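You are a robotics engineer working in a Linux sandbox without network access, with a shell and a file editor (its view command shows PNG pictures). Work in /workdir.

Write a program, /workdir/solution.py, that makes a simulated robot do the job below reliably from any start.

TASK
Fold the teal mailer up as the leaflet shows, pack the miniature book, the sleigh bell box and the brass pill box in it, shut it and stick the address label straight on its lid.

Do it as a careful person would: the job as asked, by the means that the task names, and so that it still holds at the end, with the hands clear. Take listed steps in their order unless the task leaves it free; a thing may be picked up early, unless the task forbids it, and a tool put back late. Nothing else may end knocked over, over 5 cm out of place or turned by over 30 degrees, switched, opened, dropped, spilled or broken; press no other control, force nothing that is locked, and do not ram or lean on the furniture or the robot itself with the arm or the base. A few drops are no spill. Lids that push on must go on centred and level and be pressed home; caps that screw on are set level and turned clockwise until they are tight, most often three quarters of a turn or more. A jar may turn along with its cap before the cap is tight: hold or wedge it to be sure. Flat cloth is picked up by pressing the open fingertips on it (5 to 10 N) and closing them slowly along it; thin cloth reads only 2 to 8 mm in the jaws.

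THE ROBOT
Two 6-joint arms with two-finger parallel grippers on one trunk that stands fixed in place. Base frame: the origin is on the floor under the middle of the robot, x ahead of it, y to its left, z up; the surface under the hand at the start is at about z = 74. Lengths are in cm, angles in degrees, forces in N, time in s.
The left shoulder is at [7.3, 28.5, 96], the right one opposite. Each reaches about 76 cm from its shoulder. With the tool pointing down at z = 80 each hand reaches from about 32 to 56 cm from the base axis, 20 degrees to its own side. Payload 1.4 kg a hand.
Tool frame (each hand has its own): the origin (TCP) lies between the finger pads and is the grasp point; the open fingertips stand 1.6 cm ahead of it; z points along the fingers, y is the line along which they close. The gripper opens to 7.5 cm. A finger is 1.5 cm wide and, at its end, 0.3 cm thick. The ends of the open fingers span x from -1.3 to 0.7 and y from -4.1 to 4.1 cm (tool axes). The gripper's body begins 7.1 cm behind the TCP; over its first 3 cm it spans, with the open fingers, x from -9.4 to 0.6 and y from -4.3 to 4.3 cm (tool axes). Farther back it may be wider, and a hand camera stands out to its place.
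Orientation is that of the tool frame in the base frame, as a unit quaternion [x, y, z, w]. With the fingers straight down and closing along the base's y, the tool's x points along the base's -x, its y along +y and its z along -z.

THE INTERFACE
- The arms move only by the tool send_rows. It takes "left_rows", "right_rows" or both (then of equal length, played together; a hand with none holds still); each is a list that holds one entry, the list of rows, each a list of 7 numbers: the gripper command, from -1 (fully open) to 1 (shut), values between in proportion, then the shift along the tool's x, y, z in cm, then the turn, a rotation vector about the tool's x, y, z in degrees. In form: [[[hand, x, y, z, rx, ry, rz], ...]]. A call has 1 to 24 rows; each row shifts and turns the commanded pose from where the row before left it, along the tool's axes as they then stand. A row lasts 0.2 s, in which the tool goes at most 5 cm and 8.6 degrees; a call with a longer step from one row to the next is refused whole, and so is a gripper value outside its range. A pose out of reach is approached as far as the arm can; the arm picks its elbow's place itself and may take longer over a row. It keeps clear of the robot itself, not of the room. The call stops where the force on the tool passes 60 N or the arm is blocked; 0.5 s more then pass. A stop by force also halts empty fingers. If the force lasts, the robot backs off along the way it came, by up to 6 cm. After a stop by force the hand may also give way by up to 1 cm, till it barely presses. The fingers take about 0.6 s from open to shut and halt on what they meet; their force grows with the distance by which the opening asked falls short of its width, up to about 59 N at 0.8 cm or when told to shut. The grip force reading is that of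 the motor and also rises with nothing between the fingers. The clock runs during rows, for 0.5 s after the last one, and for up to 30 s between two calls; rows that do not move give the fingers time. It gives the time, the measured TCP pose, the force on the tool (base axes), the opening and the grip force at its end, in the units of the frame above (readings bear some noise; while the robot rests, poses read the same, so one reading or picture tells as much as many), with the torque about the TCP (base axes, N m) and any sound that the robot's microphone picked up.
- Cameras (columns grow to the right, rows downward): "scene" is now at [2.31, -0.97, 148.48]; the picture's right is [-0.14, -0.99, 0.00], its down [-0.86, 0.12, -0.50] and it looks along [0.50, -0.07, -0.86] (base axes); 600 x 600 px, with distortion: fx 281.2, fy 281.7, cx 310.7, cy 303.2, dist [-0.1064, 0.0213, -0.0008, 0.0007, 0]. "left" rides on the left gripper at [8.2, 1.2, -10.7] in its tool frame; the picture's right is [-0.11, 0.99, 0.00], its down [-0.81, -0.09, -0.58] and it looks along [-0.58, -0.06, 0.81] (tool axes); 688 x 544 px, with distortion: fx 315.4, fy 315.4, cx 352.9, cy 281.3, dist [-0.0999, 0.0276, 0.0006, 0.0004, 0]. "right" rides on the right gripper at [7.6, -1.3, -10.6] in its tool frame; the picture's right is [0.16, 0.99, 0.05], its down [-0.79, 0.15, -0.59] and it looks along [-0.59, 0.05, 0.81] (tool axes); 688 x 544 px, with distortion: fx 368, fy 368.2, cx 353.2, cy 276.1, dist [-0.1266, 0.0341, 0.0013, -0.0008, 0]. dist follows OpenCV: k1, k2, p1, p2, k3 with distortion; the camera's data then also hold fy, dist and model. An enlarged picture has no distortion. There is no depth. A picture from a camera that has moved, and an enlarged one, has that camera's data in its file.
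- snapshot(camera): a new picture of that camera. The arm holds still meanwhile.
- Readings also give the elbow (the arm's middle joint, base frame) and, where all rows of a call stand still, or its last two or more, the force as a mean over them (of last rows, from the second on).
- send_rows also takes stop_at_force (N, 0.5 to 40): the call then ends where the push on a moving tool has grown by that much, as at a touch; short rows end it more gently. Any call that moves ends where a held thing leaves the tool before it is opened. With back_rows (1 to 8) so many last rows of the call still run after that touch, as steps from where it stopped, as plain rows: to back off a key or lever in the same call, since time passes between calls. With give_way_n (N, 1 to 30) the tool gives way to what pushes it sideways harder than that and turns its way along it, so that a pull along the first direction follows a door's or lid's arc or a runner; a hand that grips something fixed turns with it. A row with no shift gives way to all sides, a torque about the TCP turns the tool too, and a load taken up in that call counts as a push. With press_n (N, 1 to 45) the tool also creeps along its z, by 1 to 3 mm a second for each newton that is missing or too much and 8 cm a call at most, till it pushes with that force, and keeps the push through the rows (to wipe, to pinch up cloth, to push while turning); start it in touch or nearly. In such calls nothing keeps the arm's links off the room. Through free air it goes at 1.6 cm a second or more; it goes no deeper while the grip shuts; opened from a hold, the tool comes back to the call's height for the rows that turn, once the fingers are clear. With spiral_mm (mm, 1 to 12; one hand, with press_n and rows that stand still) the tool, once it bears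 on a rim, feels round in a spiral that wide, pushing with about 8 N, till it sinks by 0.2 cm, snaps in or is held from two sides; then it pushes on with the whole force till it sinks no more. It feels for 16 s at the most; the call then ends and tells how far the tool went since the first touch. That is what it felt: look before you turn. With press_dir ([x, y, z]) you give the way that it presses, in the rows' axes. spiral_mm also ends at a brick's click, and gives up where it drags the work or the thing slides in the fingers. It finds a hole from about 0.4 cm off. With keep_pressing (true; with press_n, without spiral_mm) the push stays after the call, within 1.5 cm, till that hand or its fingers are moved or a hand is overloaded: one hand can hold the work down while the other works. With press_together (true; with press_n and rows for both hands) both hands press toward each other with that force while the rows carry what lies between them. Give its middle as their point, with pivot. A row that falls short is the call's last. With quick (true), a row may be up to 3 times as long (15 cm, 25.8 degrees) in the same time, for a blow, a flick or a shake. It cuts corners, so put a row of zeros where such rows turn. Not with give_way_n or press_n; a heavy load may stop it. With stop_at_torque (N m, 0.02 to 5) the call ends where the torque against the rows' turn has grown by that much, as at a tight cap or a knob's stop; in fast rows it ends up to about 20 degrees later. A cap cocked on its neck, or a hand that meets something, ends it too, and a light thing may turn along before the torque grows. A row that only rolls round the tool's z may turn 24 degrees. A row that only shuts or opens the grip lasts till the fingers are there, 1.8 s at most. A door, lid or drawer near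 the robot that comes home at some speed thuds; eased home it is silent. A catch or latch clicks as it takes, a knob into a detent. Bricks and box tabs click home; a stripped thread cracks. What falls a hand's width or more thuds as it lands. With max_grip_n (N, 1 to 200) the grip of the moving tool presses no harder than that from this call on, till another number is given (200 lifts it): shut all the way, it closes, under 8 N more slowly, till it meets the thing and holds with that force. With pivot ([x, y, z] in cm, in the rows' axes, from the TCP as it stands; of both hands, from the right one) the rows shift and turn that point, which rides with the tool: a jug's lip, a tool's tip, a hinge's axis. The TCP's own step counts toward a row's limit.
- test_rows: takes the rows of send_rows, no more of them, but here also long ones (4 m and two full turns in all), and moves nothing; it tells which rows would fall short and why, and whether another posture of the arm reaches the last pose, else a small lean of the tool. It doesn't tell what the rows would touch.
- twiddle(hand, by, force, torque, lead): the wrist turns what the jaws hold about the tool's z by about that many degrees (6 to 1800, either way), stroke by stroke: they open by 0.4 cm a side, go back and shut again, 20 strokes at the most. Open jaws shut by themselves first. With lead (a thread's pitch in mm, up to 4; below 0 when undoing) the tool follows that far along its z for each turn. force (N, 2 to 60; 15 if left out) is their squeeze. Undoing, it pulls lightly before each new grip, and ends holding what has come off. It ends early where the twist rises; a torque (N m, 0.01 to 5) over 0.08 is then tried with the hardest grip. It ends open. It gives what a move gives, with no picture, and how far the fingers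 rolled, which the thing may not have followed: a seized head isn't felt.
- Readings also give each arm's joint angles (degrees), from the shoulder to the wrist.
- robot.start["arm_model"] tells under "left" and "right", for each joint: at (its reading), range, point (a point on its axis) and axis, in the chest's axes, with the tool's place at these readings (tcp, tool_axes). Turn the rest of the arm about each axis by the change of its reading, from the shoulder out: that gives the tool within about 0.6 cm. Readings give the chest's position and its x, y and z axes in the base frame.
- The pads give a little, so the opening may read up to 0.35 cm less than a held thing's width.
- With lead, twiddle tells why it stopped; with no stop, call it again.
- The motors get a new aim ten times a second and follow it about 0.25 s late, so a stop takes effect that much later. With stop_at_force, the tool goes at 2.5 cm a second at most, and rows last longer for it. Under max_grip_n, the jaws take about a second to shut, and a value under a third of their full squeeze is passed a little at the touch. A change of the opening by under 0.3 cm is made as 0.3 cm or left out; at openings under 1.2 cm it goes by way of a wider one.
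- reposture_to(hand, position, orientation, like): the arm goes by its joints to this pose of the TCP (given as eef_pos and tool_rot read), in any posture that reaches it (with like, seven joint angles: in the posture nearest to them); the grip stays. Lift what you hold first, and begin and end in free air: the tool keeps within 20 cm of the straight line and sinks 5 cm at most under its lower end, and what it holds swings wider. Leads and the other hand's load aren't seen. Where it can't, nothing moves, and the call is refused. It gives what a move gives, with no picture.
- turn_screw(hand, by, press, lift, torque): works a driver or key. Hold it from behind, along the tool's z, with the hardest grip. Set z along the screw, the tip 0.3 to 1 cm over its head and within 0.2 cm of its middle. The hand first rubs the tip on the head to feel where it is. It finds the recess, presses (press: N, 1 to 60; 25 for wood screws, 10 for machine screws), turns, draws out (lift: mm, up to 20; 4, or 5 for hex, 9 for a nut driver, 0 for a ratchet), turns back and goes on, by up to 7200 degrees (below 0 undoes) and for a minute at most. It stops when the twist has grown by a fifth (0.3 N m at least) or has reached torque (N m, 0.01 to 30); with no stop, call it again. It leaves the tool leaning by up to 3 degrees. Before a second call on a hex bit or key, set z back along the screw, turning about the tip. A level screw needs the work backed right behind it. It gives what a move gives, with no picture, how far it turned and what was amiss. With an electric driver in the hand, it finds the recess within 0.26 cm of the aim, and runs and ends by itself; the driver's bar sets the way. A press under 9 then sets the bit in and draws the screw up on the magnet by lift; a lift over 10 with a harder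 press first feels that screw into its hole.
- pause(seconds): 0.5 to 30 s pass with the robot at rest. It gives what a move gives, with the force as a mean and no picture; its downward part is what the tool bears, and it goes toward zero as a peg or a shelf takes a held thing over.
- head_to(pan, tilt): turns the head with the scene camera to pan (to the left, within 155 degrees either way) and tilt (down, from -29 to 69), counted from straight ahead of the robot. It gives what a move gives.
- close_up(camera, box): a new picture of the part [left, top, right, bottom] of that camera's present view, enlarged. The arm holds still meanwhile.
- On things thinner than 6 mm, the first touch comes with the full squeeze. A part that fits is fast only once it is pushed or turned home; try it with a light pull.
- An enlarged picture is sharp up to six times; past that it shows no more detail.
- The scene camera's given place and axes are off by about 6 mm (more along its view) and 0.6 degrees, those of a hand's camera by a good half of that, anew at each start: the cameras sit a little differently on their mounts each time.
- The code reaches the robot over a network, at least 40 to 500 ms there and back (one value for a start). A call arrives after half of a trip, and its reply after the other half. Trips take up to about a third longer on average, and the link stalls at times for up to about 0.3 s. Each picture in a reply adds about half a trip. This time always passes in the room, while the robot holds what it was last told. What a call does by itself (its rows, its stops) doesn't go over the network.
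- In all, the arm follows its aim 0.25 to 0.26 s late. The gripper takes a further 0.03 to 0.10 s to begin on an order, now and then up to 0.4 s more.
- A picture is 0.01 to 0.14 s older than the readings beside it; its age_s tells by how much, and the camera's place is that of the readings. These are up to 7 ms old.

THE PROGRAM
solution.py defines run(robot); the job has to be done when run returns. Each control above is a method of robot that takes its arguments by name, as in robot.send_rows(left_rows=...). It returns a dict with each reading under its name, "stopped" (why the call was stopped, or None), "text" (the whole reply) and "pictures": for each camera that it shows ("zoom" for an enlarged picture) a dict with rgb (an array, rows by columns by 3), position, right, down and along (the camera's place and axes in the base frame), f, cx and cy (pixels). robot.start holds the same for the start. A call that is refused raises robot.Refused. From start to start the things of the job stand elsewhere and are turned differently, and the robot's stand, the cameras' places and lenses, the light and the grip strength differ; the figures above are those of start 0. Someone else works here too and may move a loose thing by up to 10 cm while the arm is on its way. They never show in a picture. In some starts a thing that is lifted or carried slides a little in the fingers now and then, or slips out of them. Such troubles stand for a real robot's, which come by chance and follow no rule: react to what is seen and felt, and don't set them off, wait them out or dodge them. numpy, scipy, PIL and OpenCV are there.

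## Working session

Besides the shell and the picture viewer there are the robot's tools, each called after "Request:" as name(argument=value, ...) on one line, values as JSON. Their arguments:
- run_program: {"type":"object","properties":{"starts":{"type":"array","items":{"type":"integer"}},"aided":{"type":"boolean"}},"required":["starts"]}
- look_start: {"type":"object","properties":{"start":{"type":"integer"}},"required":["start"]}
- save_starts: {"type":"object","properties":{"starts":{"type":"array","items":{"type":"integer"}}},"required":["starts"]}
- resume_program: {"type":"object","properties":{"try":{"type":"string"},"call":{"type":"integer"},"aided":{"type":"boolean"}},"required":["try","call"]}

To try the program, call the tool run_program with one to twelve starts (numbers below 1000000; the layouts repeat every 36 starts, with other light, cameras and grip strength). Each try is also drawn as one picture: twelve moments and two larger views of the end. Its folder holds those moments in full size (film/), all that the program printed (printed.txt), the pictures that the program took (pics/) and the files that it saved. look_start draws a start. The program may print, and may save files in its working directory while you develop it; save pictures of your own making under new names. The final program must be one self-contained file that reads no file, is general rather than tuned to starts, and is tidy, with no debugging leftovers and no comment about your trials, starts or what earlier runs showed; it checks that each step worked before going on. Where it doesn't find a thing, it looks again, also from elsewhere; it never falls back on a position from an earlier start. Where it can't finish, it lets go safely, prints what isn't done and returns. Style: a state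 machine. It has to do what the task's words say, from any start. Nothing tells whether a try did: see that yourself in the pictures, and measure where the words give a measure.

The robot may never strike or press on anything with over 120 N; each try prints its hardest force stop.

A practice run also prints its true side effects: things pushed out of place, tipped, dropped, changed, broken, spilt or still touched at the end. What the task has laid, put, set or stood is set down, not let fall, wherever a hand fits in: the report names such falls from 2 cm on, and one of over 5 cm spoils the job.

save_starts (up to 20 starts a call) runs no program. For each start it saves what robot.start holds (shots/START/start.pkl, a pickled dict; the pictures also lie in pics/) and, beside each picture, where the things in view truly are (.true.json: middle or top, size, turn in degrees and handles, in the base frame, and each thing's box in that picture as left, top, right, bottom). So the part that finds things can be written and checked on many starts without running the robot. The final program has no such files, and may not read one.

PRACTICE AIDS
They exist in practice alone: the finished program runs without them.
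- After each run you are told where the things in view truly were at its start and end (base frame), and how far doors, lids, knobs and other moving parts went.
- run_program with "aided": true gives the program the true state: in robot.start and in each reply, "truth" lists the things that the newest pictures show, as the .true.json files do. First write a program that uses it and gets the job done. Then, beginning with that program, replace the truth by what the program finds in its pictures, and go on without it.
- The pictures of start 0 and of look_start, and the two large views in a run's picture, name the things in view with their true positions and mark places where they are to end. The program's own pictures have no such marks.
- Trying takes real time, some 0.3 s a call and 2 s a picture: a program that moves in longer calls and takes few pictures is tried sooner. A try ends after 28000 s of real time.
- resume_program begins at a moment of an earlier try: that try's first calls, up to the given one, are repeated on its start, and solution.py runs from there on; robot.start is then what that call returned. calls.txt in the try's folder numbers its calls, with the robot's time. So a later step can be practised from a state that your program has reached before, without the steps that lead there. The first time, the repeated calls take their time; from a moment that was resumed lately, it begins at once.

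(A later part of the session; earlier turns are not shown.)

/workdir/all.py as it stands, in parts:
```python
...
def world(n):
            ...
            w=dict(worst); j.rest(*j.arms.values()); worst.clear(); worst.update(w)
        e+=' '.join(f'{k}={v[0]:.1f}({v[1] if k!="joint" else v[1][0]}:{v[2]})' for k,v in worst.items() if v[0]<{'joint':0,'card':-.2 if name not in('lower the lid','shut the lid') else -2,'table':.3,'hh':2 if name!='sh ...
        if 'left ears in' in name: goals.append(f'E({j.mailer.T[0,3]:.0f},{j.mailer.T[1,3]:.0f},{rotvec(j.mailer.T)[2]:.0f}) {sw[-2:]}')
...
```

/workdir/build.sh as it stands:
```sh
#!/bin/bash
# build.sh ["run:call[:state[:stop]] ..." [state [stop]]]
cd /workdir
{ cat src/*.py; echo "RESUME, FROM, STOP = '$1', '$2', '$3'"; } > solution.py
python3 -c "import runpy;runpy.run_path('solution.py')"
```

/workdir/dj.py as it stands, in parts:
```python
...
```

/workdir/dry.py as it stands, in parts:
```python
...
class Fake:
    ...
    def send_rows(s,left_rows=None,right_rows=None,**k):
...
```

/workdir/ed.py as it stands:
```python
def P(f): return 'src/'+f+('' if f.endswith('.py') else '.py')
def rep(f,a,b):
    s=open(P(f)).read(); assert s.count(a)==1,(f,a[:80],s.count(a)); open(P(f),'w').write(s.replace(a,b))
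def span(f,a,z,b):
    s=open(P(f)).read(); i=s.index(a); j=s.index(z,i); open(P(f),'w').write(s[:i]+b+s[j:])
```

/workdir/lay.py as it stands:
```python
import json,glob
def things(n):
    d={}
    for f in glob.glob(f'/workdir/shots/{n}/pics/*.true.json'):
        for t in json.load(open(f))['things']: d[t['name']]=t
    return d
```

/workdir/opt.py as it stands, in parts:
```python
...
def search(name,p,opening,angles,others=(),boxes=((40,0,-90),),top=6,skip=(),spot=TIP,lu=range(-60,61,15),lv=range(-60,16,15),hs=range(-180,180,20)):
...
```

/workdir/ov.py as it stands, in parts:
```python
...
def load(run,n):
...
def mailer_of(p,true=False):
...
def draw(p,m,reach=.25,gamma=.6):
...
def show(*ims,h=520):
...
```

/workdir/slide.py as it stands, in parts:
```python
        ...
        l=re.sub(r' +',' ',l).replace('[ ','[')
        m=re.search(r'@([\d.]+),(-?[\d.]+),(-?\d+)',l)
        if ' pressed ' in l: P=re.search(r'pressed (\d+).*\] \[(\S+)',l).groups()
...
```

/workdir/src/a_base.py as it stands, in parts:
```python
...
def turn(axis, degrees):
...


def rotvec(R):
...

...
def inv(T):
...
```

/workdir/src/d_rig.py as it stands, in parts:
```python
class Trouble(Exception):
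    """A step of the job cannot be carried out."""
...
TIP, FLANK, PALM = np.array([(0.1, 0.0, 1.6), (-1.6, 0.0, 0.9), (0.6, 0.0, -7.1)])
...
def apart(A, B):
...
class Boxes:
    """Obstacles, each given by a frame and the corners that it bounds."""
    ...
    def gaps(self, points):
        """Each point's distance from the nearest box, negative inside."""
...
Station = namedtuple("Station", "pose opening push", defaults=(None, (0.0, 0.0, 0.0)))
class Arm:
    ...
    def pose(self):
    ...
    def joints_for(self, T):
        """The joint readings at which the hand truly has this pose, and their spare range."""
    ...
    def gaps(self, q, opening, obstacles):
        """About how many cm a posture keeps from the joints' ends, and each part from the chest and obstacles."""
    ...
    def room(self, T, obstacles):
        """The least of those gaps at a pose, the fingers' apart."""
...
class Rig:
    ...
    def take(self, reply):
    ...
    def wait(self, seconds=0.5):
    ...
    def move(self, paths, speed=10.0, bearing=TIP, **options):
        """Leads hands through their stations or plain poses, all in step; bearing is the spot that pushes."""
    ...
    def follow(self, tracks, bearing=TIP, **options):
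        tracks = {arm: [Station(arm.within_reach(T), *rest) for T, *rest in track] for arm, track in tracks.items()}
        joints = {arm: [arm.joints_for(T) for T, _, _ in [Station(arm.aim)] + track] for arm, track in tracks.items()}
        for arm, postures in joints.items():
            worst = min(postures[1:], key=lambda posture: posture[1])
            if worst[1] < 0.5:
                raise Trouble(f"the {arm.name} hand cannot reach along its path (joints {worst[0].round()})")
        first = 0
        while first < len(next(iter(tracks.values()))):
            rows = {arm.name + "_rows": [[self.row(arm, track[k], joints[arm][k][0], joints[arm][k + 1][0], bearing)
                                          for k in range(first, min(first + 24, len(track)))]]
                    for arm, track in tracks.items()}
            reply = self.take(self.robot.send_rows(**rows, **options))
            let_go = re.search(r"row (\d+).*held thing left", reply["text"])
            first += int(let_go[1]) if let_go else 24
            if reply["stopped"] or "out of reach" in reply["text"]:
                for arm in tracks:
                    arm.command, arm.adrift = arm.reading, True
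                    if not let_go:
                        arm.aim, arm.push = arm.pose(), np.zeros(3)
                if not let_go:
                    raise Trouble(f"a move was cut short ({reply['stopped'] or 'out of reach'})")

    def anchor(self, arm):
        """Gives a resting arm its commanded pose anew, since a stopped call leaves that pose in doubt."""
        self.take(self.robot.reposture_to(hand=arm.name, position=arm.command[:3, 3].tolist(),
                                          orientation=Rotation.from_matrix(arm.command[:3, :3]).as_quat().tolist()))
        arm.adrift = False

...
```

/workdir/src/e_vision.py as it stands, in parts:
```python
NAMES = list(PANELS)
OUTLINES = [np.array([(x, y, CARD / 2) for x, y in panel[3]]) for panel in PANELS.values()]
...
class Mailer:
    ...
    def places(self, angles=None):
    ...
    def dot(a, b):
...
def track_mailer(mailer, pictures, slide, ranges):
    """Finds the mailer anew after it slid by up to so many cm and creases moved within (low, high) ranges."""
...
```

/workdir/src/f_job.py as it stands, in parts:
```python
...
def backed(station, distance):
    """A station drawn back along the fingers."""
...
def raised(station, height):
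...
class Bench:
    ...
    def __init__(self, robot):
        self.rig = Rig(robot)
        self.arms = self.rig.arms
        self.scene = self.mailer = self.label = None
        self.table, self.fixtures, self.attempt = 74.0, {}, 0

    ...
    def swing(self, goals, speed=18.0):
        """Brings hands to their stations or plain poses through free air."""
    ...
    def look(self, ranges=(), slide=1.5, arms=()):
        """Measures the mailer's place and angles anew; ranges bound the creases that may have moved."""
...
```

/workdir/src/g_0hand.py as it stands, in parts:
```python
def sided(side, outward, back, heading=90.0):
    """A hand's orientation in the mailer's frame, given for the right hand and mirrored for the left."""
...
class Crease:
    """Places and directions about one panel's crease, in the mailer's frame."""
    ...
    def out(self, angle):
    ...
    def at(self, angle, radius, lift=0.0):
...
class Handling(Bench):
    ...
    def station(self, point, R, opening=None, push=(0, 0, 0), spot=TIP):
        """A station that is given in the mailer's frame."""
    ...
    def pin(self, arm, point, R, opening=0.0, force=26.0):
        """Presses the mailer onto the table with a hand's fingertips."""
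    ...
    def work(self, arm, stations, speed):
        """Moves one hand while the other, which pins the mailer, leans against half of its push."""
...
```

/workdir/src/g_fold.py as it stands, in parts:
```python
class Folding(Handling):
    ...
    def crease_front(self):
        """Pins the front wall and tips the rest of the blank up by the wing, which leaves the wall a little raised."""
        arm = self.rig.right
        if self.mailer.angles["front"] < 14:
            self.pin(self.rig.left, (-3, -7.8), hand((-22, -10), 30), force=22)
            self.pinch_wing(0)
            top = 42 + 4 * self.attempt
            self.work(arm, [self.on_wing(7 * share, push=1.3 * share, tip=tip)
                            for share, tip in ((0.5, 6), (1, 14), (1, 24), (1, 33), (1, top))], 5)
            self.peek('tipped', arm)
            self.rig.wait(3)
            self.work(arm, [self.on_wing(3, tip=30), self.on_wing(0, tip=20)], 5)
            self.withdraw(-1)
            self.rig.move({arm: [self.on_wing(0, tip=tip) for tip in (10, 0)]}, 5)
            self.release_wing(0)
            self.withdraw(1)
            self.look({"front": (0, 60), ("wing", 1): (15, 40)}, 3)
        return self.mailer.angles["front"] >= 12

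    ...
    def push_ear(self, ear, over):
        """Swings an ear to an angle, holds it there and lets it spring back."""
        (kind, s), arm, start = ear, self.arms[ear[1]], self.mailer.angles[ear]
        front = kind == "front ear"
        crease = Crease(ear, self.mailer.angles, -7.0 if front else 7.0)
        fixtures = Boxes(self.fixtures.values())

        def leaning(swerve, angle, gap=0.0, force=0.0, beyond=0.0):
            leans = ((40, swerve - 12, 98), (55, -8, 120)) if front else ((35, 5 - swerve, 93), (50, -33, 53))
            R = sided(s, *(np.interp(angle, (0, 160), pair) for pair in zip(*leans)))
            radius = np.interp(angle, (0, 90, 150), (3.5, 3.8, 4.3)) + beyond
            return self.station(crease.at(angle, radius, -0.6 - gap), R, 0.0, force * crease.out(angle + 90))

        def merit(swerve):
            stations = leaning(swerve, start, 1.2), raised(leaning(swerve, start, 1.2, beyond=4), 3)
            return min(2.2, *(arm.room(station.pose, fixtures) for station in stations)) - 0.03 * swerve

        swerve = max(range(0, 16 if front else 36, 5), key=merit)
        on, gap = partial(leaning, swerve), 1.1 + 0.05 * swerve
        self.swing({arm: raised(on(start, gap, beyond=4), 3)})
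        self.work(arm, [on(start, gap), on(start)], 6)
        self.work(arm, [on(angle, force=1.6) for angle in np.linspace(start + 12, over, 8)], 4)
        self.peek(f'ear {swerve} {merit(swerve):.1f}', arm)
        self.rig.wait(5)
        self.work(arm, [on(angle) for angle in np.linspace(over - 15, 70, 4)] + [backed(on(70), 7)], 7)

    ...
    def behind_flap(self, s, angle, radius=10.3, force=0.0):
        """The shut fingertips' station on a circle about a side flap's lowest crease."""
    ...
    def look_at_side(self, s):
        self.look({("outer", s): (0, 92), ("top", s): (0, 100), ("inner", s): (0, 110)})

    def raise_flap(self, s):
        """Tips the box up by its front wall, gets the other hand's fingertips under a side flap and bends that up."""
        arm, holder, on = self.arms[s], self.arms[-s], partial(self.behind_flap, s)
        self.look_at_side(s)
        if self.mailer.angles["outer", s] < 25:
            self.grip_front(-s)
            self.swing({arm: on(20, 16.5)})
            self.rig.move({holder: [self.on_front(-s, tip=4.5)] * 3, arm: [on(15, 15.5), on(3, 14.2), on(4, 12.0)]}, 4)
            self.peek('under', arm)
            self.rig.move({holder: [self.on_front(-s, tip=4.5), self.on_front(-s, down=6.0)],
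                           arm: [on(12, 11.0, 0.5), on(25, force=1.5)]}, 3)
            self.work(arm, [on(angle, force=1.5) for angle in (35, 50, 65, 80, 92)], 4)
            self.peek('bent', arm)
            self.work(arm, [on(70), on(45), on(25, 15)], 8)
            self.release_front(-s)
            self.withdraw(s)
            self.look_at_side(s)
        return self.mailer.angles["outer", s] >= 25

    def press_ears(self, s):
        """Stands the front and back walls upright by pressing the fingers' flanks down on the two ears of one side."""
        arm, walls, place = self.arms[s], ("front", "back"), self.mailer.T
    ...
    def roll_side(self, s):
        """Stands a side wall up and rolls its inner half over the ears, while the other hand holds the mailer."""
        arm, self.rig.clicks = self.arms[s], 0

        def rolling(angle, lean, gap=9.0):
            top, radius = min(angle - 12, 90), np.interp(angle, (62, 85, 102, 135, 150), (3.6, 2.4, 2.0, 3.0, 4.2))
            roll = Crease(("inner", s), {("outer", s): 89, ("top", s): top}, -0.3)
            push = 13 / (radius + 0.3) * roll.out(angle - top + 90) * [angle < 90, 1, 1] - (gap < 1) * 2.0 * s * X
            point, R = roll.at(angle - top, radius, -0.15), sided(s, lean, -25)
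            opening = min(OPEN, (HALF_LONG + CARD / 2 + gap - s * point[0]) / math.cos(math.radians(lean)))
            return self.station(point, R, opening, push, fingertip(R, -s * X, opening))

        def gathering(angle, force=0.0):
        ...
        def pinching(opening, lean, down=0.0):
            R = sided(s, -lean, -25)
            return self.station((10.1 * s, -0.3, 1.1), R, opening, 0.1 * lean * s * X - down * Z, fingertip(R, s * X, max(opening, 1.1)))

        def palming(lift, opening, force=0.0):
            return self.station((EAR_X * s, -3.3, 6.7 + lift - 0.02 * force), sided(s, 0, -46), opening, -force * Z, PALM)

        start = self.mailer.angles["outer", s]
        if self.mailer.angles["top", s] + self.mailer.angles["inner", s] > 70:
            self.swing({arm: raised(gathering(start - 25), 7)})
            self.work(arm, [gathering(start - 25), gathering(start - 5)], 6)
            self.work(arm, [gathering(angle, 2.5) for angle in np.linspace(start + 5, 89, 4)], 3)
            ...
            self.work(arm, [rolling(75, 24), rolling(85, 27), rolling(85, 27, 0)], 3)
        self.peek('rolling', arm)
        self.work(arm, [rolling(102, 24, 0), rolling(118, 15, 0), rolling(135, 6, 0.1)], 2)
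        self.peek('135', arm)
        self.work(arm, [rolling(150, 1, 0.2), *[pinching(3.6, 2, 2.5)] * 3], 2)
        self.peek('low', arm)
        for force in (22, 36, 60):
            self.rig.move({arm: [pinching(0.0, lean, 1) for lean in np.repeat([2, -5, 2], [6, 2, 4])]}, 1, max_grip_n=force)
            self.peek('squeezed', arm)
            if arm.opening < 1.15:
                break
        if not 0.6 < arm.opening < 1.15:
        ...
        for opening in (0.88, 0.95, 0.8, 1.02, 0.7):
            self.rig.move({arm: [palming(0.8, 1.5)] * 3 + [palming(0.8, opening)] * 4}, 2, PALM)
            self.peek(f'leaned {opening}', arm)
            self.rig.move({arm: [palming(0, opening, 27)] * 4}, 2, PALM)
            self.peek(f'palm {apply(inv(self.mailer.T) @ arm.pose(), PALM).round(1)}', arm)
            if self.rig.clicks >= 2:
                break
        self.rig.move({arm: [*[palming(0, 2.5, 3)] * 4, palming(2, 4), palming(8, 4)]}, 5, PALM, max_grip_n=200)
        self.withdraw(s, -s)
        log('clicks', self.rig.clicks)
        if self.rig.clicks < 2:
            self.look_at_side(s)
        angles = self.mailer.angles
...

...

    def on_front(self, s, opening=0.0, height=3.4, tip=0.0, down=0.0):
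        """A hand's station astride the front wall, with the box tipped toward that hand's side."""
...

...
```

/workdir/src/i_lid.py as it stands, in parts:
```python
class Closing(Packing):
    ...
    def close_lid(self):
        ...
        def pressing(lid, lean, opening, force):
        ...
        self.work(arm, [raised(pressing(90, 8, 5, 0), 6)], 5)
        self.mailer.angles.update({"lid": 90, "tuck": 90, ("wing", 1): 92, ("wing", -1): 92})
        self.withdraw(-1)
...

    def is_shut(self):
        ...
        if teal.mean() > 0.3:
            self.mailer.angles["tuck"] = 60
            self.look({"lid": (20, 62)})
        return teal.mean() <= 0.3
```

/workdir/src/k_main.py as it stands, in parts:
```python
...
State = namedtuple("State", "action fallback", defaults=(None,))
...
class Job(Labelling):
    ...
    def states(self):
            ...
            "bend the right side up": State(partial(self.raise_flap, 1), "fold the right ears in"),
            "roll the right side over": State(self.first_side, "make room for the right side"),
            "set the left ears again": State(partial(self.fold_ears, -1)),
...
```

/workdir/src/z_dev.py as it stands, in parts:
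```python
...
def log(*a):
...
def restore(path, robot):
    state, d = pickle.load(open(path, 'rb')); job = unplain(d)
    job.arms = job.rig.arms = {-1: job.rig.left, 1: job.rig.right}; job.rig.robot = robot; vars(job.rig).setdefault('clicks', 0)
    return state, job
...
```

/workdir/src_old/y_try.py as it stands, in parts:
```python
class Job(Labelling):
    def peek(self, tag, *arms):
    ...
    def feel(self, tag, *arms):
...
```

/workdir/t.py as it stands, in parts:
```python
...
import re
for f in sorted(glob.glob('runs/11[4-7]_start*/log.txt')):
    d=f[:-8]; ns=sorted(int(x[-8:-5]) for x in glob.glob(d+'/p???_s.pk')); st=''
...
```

```bash
cd /workdir && grep -E 'LOOK.*Or=|clicks|palm' runs/117_start34/log.txt | sed -E 's/ +/ /g' | cut -c1-190 | tail -20; grep -E 'LOOK.*Or=|clicks|palm|pressed' runs/117_start33/log.txt | sed -E 's/ +/ /g' | cut -c1-190 | tail -18
```

```text
[337] LOOK [ 40.7 -11.6] -90.4 FEl=91 BEl=93 FEr=100 BEr=92 550/583 | true Or=38 FEr=99 Wr=3 @41.1,-11.8,-91
[338] LOOK [ 40.6 -11.6] -90.4 front=73 back=69 550/584 back:1/15 | true Or=38 FEr=99 Wr=3 @41.1,-11.8,-91
[366] palm [ 9.5 -3.9 7.1] Tr=81 Ir=99 @41.1,-11.7,-91 | [9.5 2.7 1.4] [-0.3 -0.9 1.1] 0.85
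[386] LOOK [ 40.2 -11.9] -89.7 Or=92 Tr=1 Ir=68 451/498 Or:1/3 | true Wr=3 @40.6,-12.1,-90
[412] palm [ 9.7 -4. 6.3] @40.6,-12.1,-90 | [9.8 2.5 0.5] [ 0.1 12.8 -33.5] 0.95
[416] palm [ 9.8 -4.2 6.3] @40.6,-12.1,-90 | [9.8 2.3 0.4] [ 0.2 14. -35.1] 0.95
[420] palm [ 9.6 -4.1 6.3] @40.6,-12.1,-90 | [9.7 2.6 0.8] [ -0. 14. -36.5] 0.88
[424] palm [ 9.7 -4.1 6.3] @40.6,-12.1,-90 | [9.7 2.5 0.6] [ 0.2 13.6 -35.1] 1.05
[428] palm [ 9.7 -4.3 6.4] @40.6,-12.1,-90 | [9.7 2.4 0.8] [ -0. 15.3 -38.5] 0.88
[432] clicks 0
[433] LOOK [ 40.2 -11.9] -89.5 Or=90 Tr=16 Ir=108 435/477 | true @40.6,-12.1,-90
[437] LOOK [ 40.2 -11.9] -89.4 Or=92 Tr=1 Ir=104 437/479 Or:1/3 | true @40.6,-12.1,-90
[462] palm [ 9.8 -4.2 6.4] FEl=80 @40.5,-12.0,-90 | [9.8 2.4 0.6] [ 0.2 14.9 -36.8] 0.85
[466] palm [ 9.8 -4.3 6.3] FEl=80 @40.5,-12.0,-90 | [9.7 2.3 0.6] [ 0.3 15. -36.9] 1.02
[470] palm [ 9.6 -4.3 6.3] FEl=79 @40.6,-12.0,-89 | [9.7 2.4 0.7] [ -0.1 15.4 -38.7] 0.88
[474] palm [ 9.7 -4.2 6.3] FEl=79 @40.6,-12.0,-89 | [9.8 2.3 0.6] [ 0.1 14.8 -36.6] 0.99
[478] palm [ 9.7 -4.3 6.3] FEl=79 @40.6,-12.0,-89 | [9.8 2.4 0.7] [ 0.1 14.8 -37.5] 0.88
[482] clicks 0
[483] LOOK [ 40.2 -11.9] -88.9 Or=92 Tr=1 Ir=108 426/481 Or:1/3 | true @40.6,-12.0,-89
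[487] LOOK [ 40.2 -11.9] -88.9 Or=90 Tr=60 Ir=44 440/483 | true @40.6,-12.0,-89
[348] LOOK [39.3 -1.9] -95.2 Or=52 Tr=53 Ir=60 253/521 | true Or=51 Tr=47 Ir=64 @39.9,-1.7,-95
[350] LOOK [39.3 -1.9] -95.2 241/507 | true Or=51 Tr=47 Ir=64 @39.9,-1.7,-95
[358] LOOK [40.4 -0.1] -89.9 233/500 | true Or=51 Tr=47 Ir=64 @41.0,0.1,-89
[360] LOOK [40.4 -0.1] -89.9 Or=52 Tr=53 Ir=61 236/500 | true Or=51 Tr=47 Ir=64 @41.0,0.1,-89
[362] LOOK [40.4 -0.1] -89.8 FEl=79 BEl=69 FEr=109 BEr=106 265/503 BEl:2/17 FEr:2/6 | true Or=51 Tr=47 Ir=64 @41.0,0.1,-89
[363] LOOK [40.4 -0.1] -89.7 front=80 back=75 480/539 back:4/12 | true Or=51 Tr=47 Ir=64 @41.0,0.1,-89
[371] LOOK [40.4 -0.1] -89.7 479/537 | true Or=51 Tr=47 Ir=64 @41.0,0.1,-89
[373] LOOK [40.4 -0.1] -89.7 Or=52 Tr=54 Ir=60 480/535 | true Or=51 Tr=47 Ir=64 @41.0,0.1,-89
[375] LOOK [40.4 -0.1] -89.7 FEl=82 BEl=71 FEr=91 BEr=100 494/543 BEr:1/3 | true Or=51 Tr=47 Ir=64 @41.0,0.1,-89
[376] LOOK [40.4 -0.1] -89.7 front=80 back=76 492/543 back:0/12 | true Or=51 Tr=47 Ir=64 @41.0,0.1,-89
[380] pressed 17 0.0 front=85 back=80 FEl=81 BEl=70 @40.4,-0.6,-95 | [-8.3 0.3 5.6] [ 1.5 -0.6 -16.4] 4.72
[388] LOOK [39.3 -1.2] -96.8 276/513 | true Or=51 Tr=47 Ir=64 @39.9,-1.0,-96
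[397] LOOK [40.4 -0.8] -90.3 433/541 | true Or=51 Tr=47 Ir=64 @41.0,-0.5,-90
[399] LOOK [40.4 -0.8] -90.3 Or=52 Tr=54 Ir=59 492/544 | true Or=51 Tr=47 Ir=64 @41.0,-0.5,-90
[401] LOOK [40.4 -0.8] -90.3 FEl=82 BEl=71 FEr=91 BEr=93 493/545 | true Or=51 Tr=47 Ir=64 @41.0,-0.5,-90
[402] LOOK [40.4 -0.8] -90.2 front=80 back=72 492/547 back:1/12 | true Or=51 Tr=47 Ir=64 @41.0,-0.5,-90
[406] pressed 17 0.0 front=85 back=78 FEl=80 BEl=69 @40.6,-1.2,-94 | [-8.4 0.5 5.5] [ 2. -0.6 -15.9] 4.48
[411] pressed 24 1.2 Ol=5 FEl=71 BEl=53 @37.9,-3.3,-108 tilt5 | [-7.8 0.1 4.6] [ 4.2 -0.3 -23.3] 3.74
```

```bash
cd /workdir && cat > t2.py <<'E'
from ov import *
import re
for d in sorted(glob.glob('runs/11[67]_start*')):
    last=None; out=[]
    for l in open(d+'/log.txt'):
        m=re.search(r'@([\d.]+),(-?[\d.]+),(-?\d+)',l)
        if m and ' rolling ' in l:
            n=int(l[1:l.index(']')]); p=load(d[5:],n); M=mailer_of(p); T=M.T.copy()
            s=1 if M.angles['outer',1]<80 or M.angles['outer',-1]<20 else -1
            M.angles.update({('outer',s):82,('top',s):70,('inner',s):20})
            e,k=track_mailer(M,[p],2.5,{})
            sh=(M.T-T)[:2,3]; tr=np.array([float(m[1]),float(m[2])])-last
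            out.append(f'{s}: {sh[0]:+.1f},{sh[1]:+.1f} ({tr[0]:+.1f},{tr[1]:+.1f}) {k.sum()/e.sum():.2f}')
        if m: last=np.array([float(m[1]),float(m[2])])
    print(d[5:].replace('_start','/'),' | '.join(out[:3]))
E
python3 t2.py
```

```text
116/12 1: -0.0,-0.1 (+0.0,+0.0) 0.75 | 1: +0.0,-0.0 (+0.0,+0.0) 0.79 | 1: +0.0,-0.1 (+0.0,+0.0) 0.87
116/14 1: +0.0,-0.0 (+0.0,+0.0) 0.88 | -1: -0.0,+0.0 (+0.1,+0.0) 0.90
116/17 1: +0.0,-0.0 (+0.0,+0.0) 0.86 | -1: +0.1,+0.1 (+0.1,+0.0) 0.85
116/18 1: +0.0,-0.0 (+0.0,+0.0) 0.89 | -1: +0.1,+0.0 (+0.0,-0.1) 0.90
116/22 1: +0.0,+0.0 (+0.0,+0.0) 0.84 | -1: -0.1,-0.1 (-0.1,-0.1) 0.88
116/23 1: -0.0,-0.0 (+0.0,+0.0) 0.88 | -1: -0.0,+0.0 (+0.0,-0.1) 0.82
116/24 1: +0.0,-0.0 (+0.0,+0.0) 0.75 | -1: -0.1,-0.0 (-0.1,-0.1) 0.81 | -1: -0.0,-0.0 (+0.0,-0.1) 0.75
116/26 1: +0.0,+0.8 (+0.0,+0.8) 0.75 | 1: +0.0,-0.0 (+0.0,+0.0) 0.84 | -1: +1.1,-1.1 (+1.0,-1.1) 0.79
116/4 1: -0.1,+0.0 (-0.1,+0.0) 0.79 | -1: +0.2,+0.1 (+0.2,+0.1) 0.81
116/46 
116/61 1: +0.0,+0.0 (+0.0,+0.0) 0.86 | -1: +0.5,+0.8 (+0.5,+0.1) 0.72
116/8 
117/1 1: -0.0,+0.0 (+0.0,+0.1) 0.82
117/12 1: +0.0,+0.1 (+0.0,+0.0) 0.74
117/14 1: +0.0,-0.0 (+0.0,+0.0) 0.86
117/20 1: +0.0,-0.1 (+0.0,+0.0) 0.84
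117/26 1: -0.2,+0.3 (-0.2,+1.8) 0.39
117/27 1: +0.0,-0.0 (+0.0,+0.0) 0.82 | -1: +0.6,-0.3 (+0.7,-0.4) 0.79
117/28 1: +0.0,+0.0 (+0.0,+0.0) 0.85 | -1: +0.1,+0.1 (+0.1,+0.0) 0.84
117/32 1: +0.0,+0.0 (+0.0,+0.1) 0.88 | -1: +1.1,+0.2 (+1.1,+0.1) 0.89
117/33 1: -0.1,+0.2 (-0.2,+0.1) 0.83
117/34 1: +0.0,+0.0 (-0.1,+0.0) 0.91 | 1: +0.0,+0.0 (+0.0,+0.0) 0.91 | 1: +0.0,+0.0 (-0.1,+0.0) 0.84
117/46 1: +0.0,+0.0 (-0.1,+0.0) 0.83 | -1: +0.0,+0.0 (+0.0,+0.0) 0.82
117/8 1: -0.0,+0.1 (+0.0,+0.1) 0.88 | -1: +0.1,+0.6 (+0.2,+0.1) 0.75
```

```bash
cd /workdir && sed -n '/^def agreement/,/^def search_mailer/p' src/e_vision.py | head -50; grep -n ' rolling ' runs/117_start8/log.txt | cut -c1-30; cat > t3.py <<'E'
from ov import *
ims=[]
for d,n,s in (('117_start26',311,1),('117_start8',int(sys.argv[1]),-1)):
    p=load(d,n); M=mailer_of(p); M.angles.update({('outer',s):82,('top',s):70,('inner',s):20})
    track_mailer(M,[p],2.5,{}); ims.append(draw(p,M))
show(*ims,h=480)
E
python3 t3.py $(grep ' rolling ' runs/117_start8/log.txt | tail -1 | cut -c2-4)
```

```text
def agreement(places, pictures, using, reach):
    """How many rim points of some panels meet an edge in the pictures, less a share of those that do not."""
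    total = 0.0
    for picture in pictures:
        points, _, pixels, normals = visible_rim(picture, places, using)
        if len(points):
            width = in_pixels(picture, points, reach)
            miss, found = find_edges(picture, pixels, normals, width)
            total += (found * (1 - 0.5 * (miss / width) ** 2) - 0.35).sum()
    return total


def track_mailer(mailer, pictures, slide, ranges):
    """Finds the mailer anew after it slid by up to so many cm and creases moved within (low, high) ranges."""
    cameras = [(0.15, 0.4) if picture.arm else (0.02, 0.02) for picture in pictures]

    def steady(unknown):
        return ~np.any([carried_by(name) for name in unknown] + [np.zeros(len(NAMES), bool)], axis=0)

    for reach in (slide, slide / 3):
        search_place(mailer, pictures[0], reach, steady(ranges))
    fit_mailer(mailer, pictures, min(slide, 0.5), {}, cameras, (0.5, 0.3), steady(ranges))
    unknown = sorted(ranges, key=NAMES.index)
    for k, name in enumerate(unknown):
        using, (low, high) = carried_by(name) & steady(unknown[k + 1:]), ranges[name]
        mailer.angles[name] = max(np.arange(low, high + 1, 2.0 if using.sum() > 3 else 4.0),
                                  key=lambda angle: agreement(mailer.places({name: angle}), pictures, using, 0.35))
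    loose = {name: 6.0 if name in ranges else 1.5 for name in NAMES[1:]}
    return fit_mailer(mailer, pictures, min(slide, 0.3), loose, cameras, (0.5, 0.3, 0.2, 0.2))[:2]


TIP_CORNER = np.array([0.62, 3.88, 1.6])


def sight_fingertips(arm, pictures):
    """The camera's place on the hand, from the open fingertips' dark outlines against the table."""
    lens, rays = pictures[0], []
    grey = np.percentile([picture.rgb[..., 1] for picture in pictures], 70, axis=0).astype(np.float32)
    for side in (-1, 1):
        corner = TIP_CORNER * [1, side, 1]
        tip, root = lens.pixels(apply(inv(arm.mount()), [corner, corner + [0.1, 0.1 * side, -1.6]]))
        along, steps = unit(root - tip), np.arange(-36, 36, 0.25)
        spots = tip + steps[:, None, None] * along + steps[None, :, None] * [along[1], -along[0]]
        patch = sample(grey, spots)
        dark = patch < (np.median(patch[:40]) + np.percentile(patch[-20:], 10)) / 2
        _, parts = cv2.connectedComponents(dark.astype(np.uint8))
        finger = parts == np.bincount(parts[-1][dark[-1]], minlength=1).argmax()
        row = finger.any(1).argmax()
        if not 0 < row < len(steps) - 30:
            raise Trouble(f"the {arm.name} fingertips do not show in their camera")
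158:[310] rolling Or=82 Tr=67 
188:[370] rolling Ol=75 Tl=59 
```

View /workdir/pics/m.png

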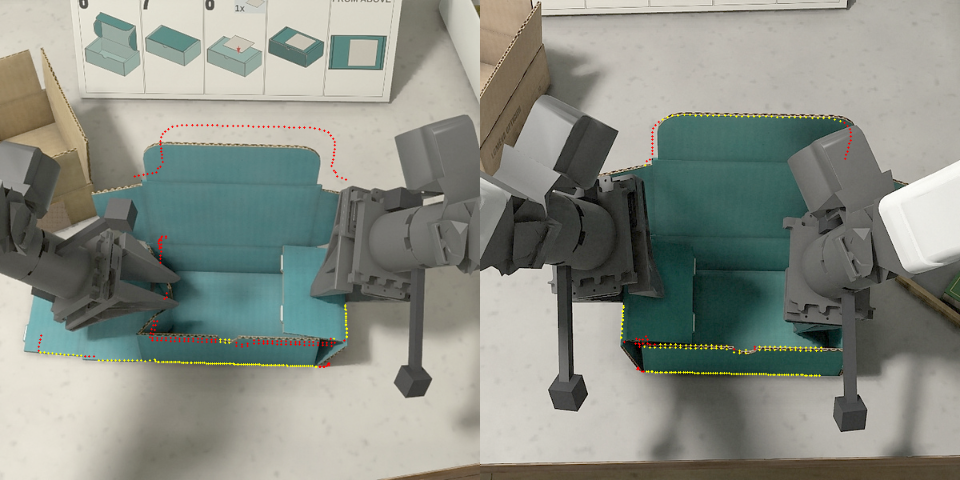

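```bash
cd /workdir && sed -n '/^def search_place/,/^def /p' src/e_vision.py; cat > t2.py <<'E'
from ov import *
import re
for d in sorted(glob.glob('runs/11[4-7]_start*')):
    last=None; out=[]
    for l in open(d+'/log.txt'):
        m=re.search(r'@([\d.]+),(-?[\d.]+),(-?\d+)',l)
        if m and ' rolling ' in l and last is not None:
            n=int(l[1:l.index(']')]); tr=np.array([float(m[1]),float(m[2])])-last; o=[]
            for var in (0,1):
                p=load(d[5:],n); M=mailer_of(p); T=M.T.copy()
                s=1 if M.angles['outer',1]<80 or M.angles['outer',-1]<20 else -1
                M.angles.update({('outer',s):82,('top',s):70,('inner',s):20})
                e,k=track_mailer(M,[p],2.5,{('outer',s):(60,92),**({'back':(70,95)} if var else {})})
                sh=(M.T-T)[:2,3]-tr; o.append((np.abs(sh).max(),f'{sh[0]:+.1f},{sh[1]:+.1f} {k.sum()/e.sum():.2f}'))
            if max(o)[0]>.25 or np.abs(tr).max()>.4: print(d[5:],s,tr.round(1),[x[1] for x in o])
        if m: last=np.array([float(m[1]),float(m[2])])
E
python3 t2.py
```

```text
def search_place(mailer, picture, slide, using):
    """Slides and turns the mailer on the table to where most rim points of some panels meet an edge."""
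    points, _, pixels, normals = visible_rim(picture, mailer.places(), using)
    if len(points) < 20:
        return
    scale = picture.focal[0] / np.linalg.norm(mailer.T[:3, 3] - picture.T[:3, 3])
    steps, _, merit = edge_profiles(picture, pixels, normals, 2 * slide * scale)
    near = np.minimum(cv2.GaussianBlur(np.float32(merit > 0.12), (0, 1), 0.5 * scale) * 1.25 * scale, 1)
    slope = edge_slopes(picture, points, pixels, normals)
    J = np.c_[slope[:, :2], np.radians(np.cross(points - mailer.T[:3, 3], slope)[:, 2])]
    shifts = np.linspace(-slide, slide, 2 * math.ceil(slide / 0.3) + 1)
    moves = block(shifts, shifts, 4 * shifts)
    cells = np.clip(np.round((moves @ J.T - steps[0]) * 2), 0, len(steps) - 1).astype(int)
    votes = near[np.arange(len(points)), cells].sum(1) - 3 * ((moves / [1, 1, 4] / slide) ** 2).sum(1)
    x, y, yaw = moves[votes.argmax()]
    mailer.T = twist([x, y, 0, 0, 0, yaw], mailer.T[:3, 3]) @ mailer.T


def in_pixels(picture, points, length):
115_start27 1 [0.1 1.2] ['-0.0,+0.1 0.60', '-0.0,-0.0 0.79']
115_start27 1 [-0.1  1.6] ['+0.0,+0.0 0.39', '+0.0,-0.0 0.58']
115_start27 1 [-0.1  2. ] ['-0.0,-0.0 0.37', '-0.0,-0.1 0.58']
115_start27 1 [-0.1  1.9] ['+0.0,+0.0 0.62', '+0.0,-0.1 0.83']
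116_start26 1 [0.  0.8] ['+0.0,-0.0 0.82', '+0.0,-0.0 0.83']
116_start26 -1 [ 1.  -1.1] ['+0.1,-0.0 0.78', '+0.1,-0.0 0.79']
116_start26 -1 [0.8 0.1] ['-0.1,+0.0 0.81', '-0.1,+0.0 0.81']
116_start61 -1 [0.5 0.1] ['-0.0,+0.0 0.87', '-0.0,+0.0 0.88']
117_start26 1 [-0.2  1.8] ['+0.0,+0.2 0.65', '+0.0,-0.0 0.63']
117_start27 -1 [ 0.7 -0.4] ['-0.1,+0.1 0.80', '-0.1,+0.0 0.80']
117_start32 -1 [1.1 0.1] ['+0.0,+0.1 0.89', '+0.0,+0.1 0.89']
117_start8 -1 [0.2 0.1] ['-0.1,+0.0 0.88', '-0.1,-0.9 0.75']
```

```bash
cd /workdir && cat > e.py <<'E'
from ed import *
span('d_rig','''            reply = self.take(self.robot.send_rows(**rows, **options))
''','''    def anchor(self, arm):''','''            idle = {arm: arm.reading for arm in self.arms.values() if arm not in tracks}
            reply = self.take(self.robot.send_rows(**rows, **options))
            let_go = re.search(r"row (\\d+).*held thing left", reply["text"])
            first += int(let_go[1]) if let_go else 24
            if reply["stopped"] or "out of reach" in reply["text"]:
                # A stop sets the commanded poses of both hands to the measured ones.
                for arm in self.arms.values() if reply["stopped"] else tracks:
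                    arm.command, arm.adrift = idle.get(arm, arm.reading), True
                    if not let_go:
                        arm.aim, arm.push = arm.pose(), np.zeros(3)
                if not let_go:
                    raise Trouble(f"a move was cut short ({reply['stopped'] or 'out of reach'})")
                for arm in idle:
                    self.follow({arm: [Station(arm.aim, arm.grip, arm.push)] * 2})

''')
span('g_fold','''        def leaning(swerve, angle''','''        self.work(arm, [on(angle, force=1.6)''','''        def leaning(swerve, twirl, angle, gap=0.0, force=0.0, beyond=0.0):
            leans = ((40, swerve - 12, 98), (55, -8, 120)) if front else ((35, 5 - swerve, 93 - twirl), (50, -33, 53))
            R = sided(s, *(np.interp(angle, (0, 160), pair) for pair in zip(*leans)))
            radius = np.interp(angle, (0, 90, 150), (3.5, 3.8, 4.3)) + beyond
            point = crease.at(angle, radius, -0.6 - gap * (1.1 + 0.05 * swerve))
            return self.station(point, R, 0.0, force * crease.out(angle + 90))

        def merit(dodge):
            stations = leaning(*dodge, start, 1), raised(leaning(*dodge, start, 1, beyond=4), 3)
            return min(3, *(arm.room(station.pose, fixtures) for station in stations)) - np.dot(dodge, (0.03, 0.004))

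        dodge = max([*product((0, 5, 10, 15), (0,)), *product(() if front else (20, 30), (0, 30, 60, 90))], key=merit)
        on = partial(leaning, *dodge)
        self.swing({arm: raised(on(start, 1, beyond=4), 3)})
        self.work(arm, [on(start, 1), on(start)], 6)
''')
rep('g_fold',"f'ear {swerve} {merit(swerve):.1f}'","f'ear {dodge} {merit(dodge):.1f}'")
rep('g_fold','''        self.look({("outer", s): (0, 92), ("top", s): (0, 100), ("inner", s): (0, 110)})
''','''        self.look({} if s in self.seated else {("outer", s): (0, 92), ("top", s): (0, 100), ("inner", s): (0, 110)})

    def curl(self, s):
        return self.mailer.angles["top", s] + self.mailer.angles["inner", s]
''')
span('g_fold','''        arm, holder, on = self.arms[s], self.arms[-s], partial(self.behind_flap, s)
''','''        self.look_at_side(s)
        if self.mailer.angles["outer", s] < 25''','''        arm, holder = self.arms[s], self.arms[-s]

        def on(angle, radius=10.3, force=0.0):
            return self.behind_flap(s, angle, radius / 2 if self.curl(s) > 70 else radius, force)

''')
rep('g_fold','''        if self.mailer.angles["top", s] + self.mailer.angles["inner", s] > 70:
            self.swing({arm: raised(gathering(start - 25), 7)})
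            self.work(arm, [gathering(start - 25), gathering(start - 5)], 6)''','''        if self.curl(s) > 70:
            self.swing({arm: raised(backed(gathering(start - 20), 4), 4)})
            self.work(arm, [gathering(start - 20), gathering(start - 5)], 6)''')
rep('g_fold','''        self.peek('rolling', arm)
''','''        self.peek('rolling', arm)
        for _ in range(3):
            place = self.mailer.T
            self.mailer.angles.update({("top", s): 70, ("inner", s): 20})
            self.look({("outer", s): (60, 92)}, 2.5)
            if apart(place, self.mailer.T)[0] < 0.35:
                break
            self.rig.move({arm: [rolling(85, 27, 0)], holder: [Station(self.mailer.T @ inv(place) @ holder.aim, None, holder.push)]}, 2)
            self.feel('followed', arm, holder)
''')
rep('g_fold','''        arm, self.rig.clicks = self.arms[s], 0
''','''        arm, holder, self.rig.clicks = self.arms[s], self.arms[-s], 0
''')
rep('g_fold','''            self.rig.move({arm: [palming(0.8, 1.5)] * 3 + [palming(0.8, opening)] * 4}, 2, PALM)
''','''            self.rig.move({arm: [palming(0.8, 1.5)] * 3}, 2, PALM)
            self.rig.move({arm: [palming(0.8, opening)] * 4}, 2, PALM)
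''')
rep('g_fold','''            if self.rig.clicks >= 2:
                break
''','''            if self.rig.clicks >= 2:
                self.seated.add(s)
                break
''')
span('g_fold','''        if self.rig.clicks < 2:
''','''    def on_front(''','''        self.look_at_side(s)
        return s in self.seated or self.mailer.angles["outer", s] > 82 and self.curl(s) > 170

    def first_side(self):
        if 1 in self.seated:
            return True
        self.look({(ear, s): (70, 120) for ear in ("front ear", "back ear") for s in (-1, 1)})
        self.look({"front": (40, 100), "back": (40, 100)})
        self.press_ears(-1)
        return self.roll_side(1)

    def second_side(self):
        if -1 in self.seated:
            return True
        self.pin(self.rig.right, (5.5, -0.5), sided(1, 10, -23))
        return self.roll_side(-1)

''')
rep('f_job','self.table, self.fixtures, self.attempt = 74.0, {}, 0','self.table, self.fixtures, self.seated, self.attempt = 74.0, {}, set(), 0')
rep('z_dev',"vars(job.rig).setdefault('clicks', 0)","vars(job).setdefault('seated', set())")
rep('k_main','State(self.first_side, "make room for the right side")','State(self.first_side, "fold the left ears in")')
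span('i_lid','''        self.rig.wait(3)
        self.work(arm, [raised(pressing(90''','''        self.mailer.angles.update({"lid": 90''','''        holder, outward = self.rig.left, -self.mailer.T[:3, 0]
        self.rig.move({holder: [pose(p=up * Z + out * outward) @ holder.aim for up, out in ((1, 0), (1.5, 3), (4, 6))]}, 4)
        self.rig.wait(2)
        self.rig.move({arm: [raised(pressing(90, 8, 5, 0), 6)]}, 5)
''')
rep('i_lid','''            self.mailer.angles["tuck"] = 60
            self.look({"lid": (20, 62)})
        return''','''            self.mailer.angles["tuck"] = 60
        self.look({"lid": (20, 62)} if teal.mean() > 0.3 else {})
        return''')
E
python3 e.py && ./build.sh && python3 t1.py && python3 dj.py
```

```text
   ear (15, 0) 2.5
 ['fold_ears1496', 'push_ear1481', 'swing960'] 3.7body 3.4body 3.1body 1.7body 1.7body 1.9body
 ['push_ear1482', 'work1178', 'move450'] 2.2body 2.5body 2.7body 3.0body 3.3body   ear (30, 90) -0.5117_start26 [40.5 -5.4] -84
   ear (0, 0) 3.0
 ['fold_ears1496', 'push_ear1481', 'swing960'] 3.7body 3.3body 2.0body 2.0body 2.2body
 ['push_ear1482', 'work1178', 'move450'] 2.4body 2.7body 3.0body 3.3body 3.5body   ear (30, 90) -0.2117_start1 [ 42.6 -10.9] -90
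   ear (15, 0) 2.5   ear (30, 90) -0.6116_start26 [40.5 -5. ] -84 {'chest': (3.4, 'Rcam'), 'fix': (1.6, 'lbody/carton')}
116_start26 [40.5 -3. ] -90 {'chest': (10.7, 'Rcarr'), 'fix': (16.3, 'rcam/tray')}
116_start26 [40.5 -3. ] -90 {'chest': (10.1, 'Lbody'), 'fix': (1.3, 'rfing/tray')}
116_start26 [40.5 -3. ] -90 {'chest': (16.2, 'Lupper'), 'fix': (5.7, 'lj5/carton')}
   ear (0, 0) 0.3   ear (30, 60) 0.2116_start8 [40.5  2.1] -91 {'chest': (3.5, 'Rcam'), 'fix': (0.8, 'lbody/feeder')}
116_start8 [40.5  2.1] -91 {}
116_start8 [40.5  2.1] -91 {'chest': (10.1, 'Rcam'), 'fix': (2.0, 'rfing/tray')}
116_start8 [40.5  2.1] -91 {'chest': (16.2, 'Lupper'), 'fix': (6.8, 'lmotor/feeder')}
   ear (0, 0) 2.0   ear (5, 0) -0.1116_start61 [40.6  3.5] -99 {'chest': (3.7, 'Rcam'), 'fix': (-1.0, 'lbody/carton')}
116_start61 [40.5  5.8] -87 {'chest': (11.8, 'Rbody'), 'fix': (16.1, 'rfing/tray')}
116_start61 [40.5  5.8] -87 {'chest': (10.8, 'Lbody'), 'fix': (1.2, 'rfing/tray')}
116_start61 [40.5  5.8] -87 {'chest': (16.5, 'Lupper'), 'fix': (2.0, 'lj5/carton')}
```

```bash
cd /workdir && sed -i "s/'fix':.3 if 'peel' not in name else -.8/'fix':(1.6 if 'ears' in name else .3) if 'peel' not in name else -.8/" all.py && (python3 all.py "range(0,18)" "ears in" > o1.txt & python3 all.py "range(18,36)" "ears in" > o2.txt; wait; cat o1.txt o2.txt | grep -B1 "ears in" | grep -v '^--' | sed -E 's/^([0-9]+).*(E\(.*\]).*/\1 \2/' | cut -c1-170)
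```

```text
1 E(40,-7,-90) ['(0, 0) 3.0', '(20, 90) 0.0']
   the left ears in: fix=1.6(lbody/feeder:1481)
2 E(40,-4,-90) ['(0, 0) 1.9', '(0, 0) 3.0']
   the left ears in: fix=1.4(lcam/feeder:1486)
4 E(40,1,-99) ['(0, 0) 3.0', '(30, 30) -1.1']
   the left ears in: fix=-0.4(lcarr/carton:1481)
8 E(40,2,-90) ['(0, 0) 1.0', '(30, 0) 0.5']
   the left ears in: fix=1.0(lcarr/carton:1482)
9 E(40,13,-90) ['(0, 0) 3.0', '(0, 0) 1.1']
   the left ears in: fix=1.1(lj5/carton:1482)
16 E(40,-11,-90) ['(0, 0) 2.6', '(20, 0) 2.4']
   the left ears in: fix=1.0(lcam/feeder:1486)
19 E(42,1,-90) ['(0, 0) 3.0', '(0, 0) 0.2']
   the left ears in: fix=1.2(lbody/feeder:1482)
20 E(40,-3,-87) ['(5, 0) 2.9', '(20, 90) -0.6']
   the left ears in: fix=1.2(lbody/feeder:1481)
25 E(40,-0,-90) ['(0, 0) 3.0', '(0, 0) 1.6']
   the left ears in: fix=0.5(lbody/carton:1486)
26 E(40,-11,-90) ['(0, 0) 3.0', '(0, 0) -0.1']
   the left ears in: fix=0.2(lmotor/carton:1481)
27 E(40,-8,-90) ['(0, 0) 3.0', '(5, 0) 2.6']
   the left ears in: chest=2.0(Rcam:1483)
29 E(40,-0,-90) ['(0, 0) 2.0', '(0, 0) 3.0']
   the left ears in: fix=1.5(lfing/feeder:1481)
30 E(44,13,-84) ['(0, 0) 0.3', '(30, 30) 1.1']
   the left ears in: fix=0.3(lcam/feeder:1486)
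31 E(40,16,-90) ['(0, 0) 0.8', '(0, 0) -1.1']
   the left ears in: fix=-0.7(lbody/carton:1481)
34 E(40,-15,-90) ['(0, 0) 2.7', '(0, 0) -1.8']
   the left ears in: fix=-0.8(lbody/carton:1481)
```

```bash
cd /workdir && cat > t4.py <<'E'
from all import *
PN=['jt','j3','j4','j5','fore','cam']+['body']*6+['f']*4
for n,pl in ((4,(40.5,1,-99)),(8,(40.5,2,-90)),(19,(42,1,-90)),(20,(40.5,-3,-87)),(25,(40.5,0,-90)),(26,(40.5,-11,-90)),(31,(40.5,16,-90)),(34,(40.5,-15,-90)),(1,(40.5,-7,-90)),(9,(40.5,13,-90))):
    j,r=world(n); j.mailer.T=pose(turn(Z,pl[2]),(*pl[:2],74)); j.mailer.angles.update(front=73,back=71); arm=j.rig.left
    cr=Crease(('back ear',-1),j.mailer.angles,7.); fx=Boxes(j.fixtures.values())
    lid=Boxes([(P,o) for k,P,o in zip(NAMES,j.mailer.places(),OUTLINES) if k in('lid','tuck',('wing',-1))])
    res=[]
    for out,sw,h,be in product((10,22,35,48),(0,15,30,40),(0,45,93,120),(2.5,4)):
        R=sided(-1,out,5-sw,h); g=-.6-(1.1+.05*sw)
        sts=[j.station(cr.at(0,3.5,g),R,0.),raised(j.station(cr.at(0,3.5+be,g),R,0.),3)]
        qs=[arm.joints_for(s.pose)[0] for s in sts]
        G=np.min([arm.gaps(q,0,fx) for q in qs],0); L=np.min([arm.gaps(q,0,lid)[1:-4] for q in qs])
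        res.append((round(min(G.min(),L+1.5),1),PN[G.argmin()] if G.min()<L+1.5 else 'lid',out,sw,h,be))
    res.sort(key=lambda r:-r[0])
    C=inv(j.mailer.T)@j.fixtures['carton'][0]; F=inv(j.mailer.T)@j.label
    print(n,C[:2,3].round(),round(rotvec(C)[2]),F[:2,3].round(),*[' '.join(map(str,r))+';' for r in res[:4]+[r for r in res if r[2]==35][:1]])
E
python3 t4.py
```

```text
4 [-31.  20.] 14 [-36.  -2.] 1.9 lid 35 40 120 2.5; 1.7 lid 22 40 120 2.5; 1.7 lid 22 40 120 4; 1.6 body 22 40 45 2.5; 1.9 lid 35 40 120 2.5;
8 [-22.  26.] 70 [-35.  -6.] 3.1 body 22 40 0 2.5; 3.0 body 22 30 0 2.5; 2.8 body 22 15 0 2.5; 2.2 body 35 15 0 2.5; 2.2 body 35 15 0 2.5;
19 [-23.  34.] -105 [-35.   6.] 1.9 body 35 40 120 2.5; 1.8 body 10 40 0 2.5; 1.7 lid 22 40 120 2.5; 1.7 lid 22 40 120 4; 1.9 body 35 40 120 2.5;
20 [-31.  22.] -73 [-41.  -3.] 2.3 jt 22 30 0 2.5; 2.0 jt 22 40 0 2.5; 1.9 jt 10 40 0 2.5; 1.9 jt 10 40 0 4; 1.9 lid 35 40 120 2.5;
25 [-36.  14.] -80 [-42. -15.] 1.9 lid 35 40 120 2.5; 1.8 lid 35 40 93 2.5; 1.7 lid 22 40 120 2.5; 1.7 lid 22 40 120 4; 1.9 lid 35 40 120 2.5;
26 [-36.  20.] -65 [-48.  -9.] 1.9 lid 22 40 45 2.5; 1.9 body 22 40 45 4; 1.9 lid 35 40 120 2.5; 1.9 lid 35 40 120 4; 1.9 lid 35 40 120 2.5;
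31 [-35.  15.] -65 [-34. -18.] 1.7 lid 22 40 120 2.5; 1.6 body 22 40 120 4; 1.0 body 35 40 120 2.5; 0.8 lid 22 15 93 2.5; 1.0 body 35 40 120 2.5;
34 [-32.  22.] 150 [-39.  -5.] 1.8 body 22 40 45 2.5; 1.8 cam 35 40 120 2.5; 1.7 lid 22 40 120 2.5; 1.7 lid 22 40 120 4; 1.8 cam 35 40 120 2.5;
1 [-24.  25.] -70 [-39.   6.] 2.2 body 22 15 0 4; 2.1 body 22 15 0 2.5; 2.0 body 48 40 120 2.5; 1.9 lid 22 40 45 2.5; 1.9 body 35 15 0 2.5;
9 [-36.  16.] -115 [-41. -10.] 2.6 lid 48 40 120 2.5; 2.5 body 22 40 0 2.5; 2.1 body 22 30 0 2.5; 2.0 lid 10 40 0 2.5; 1.9 lid 35 40 120 2.5;
```

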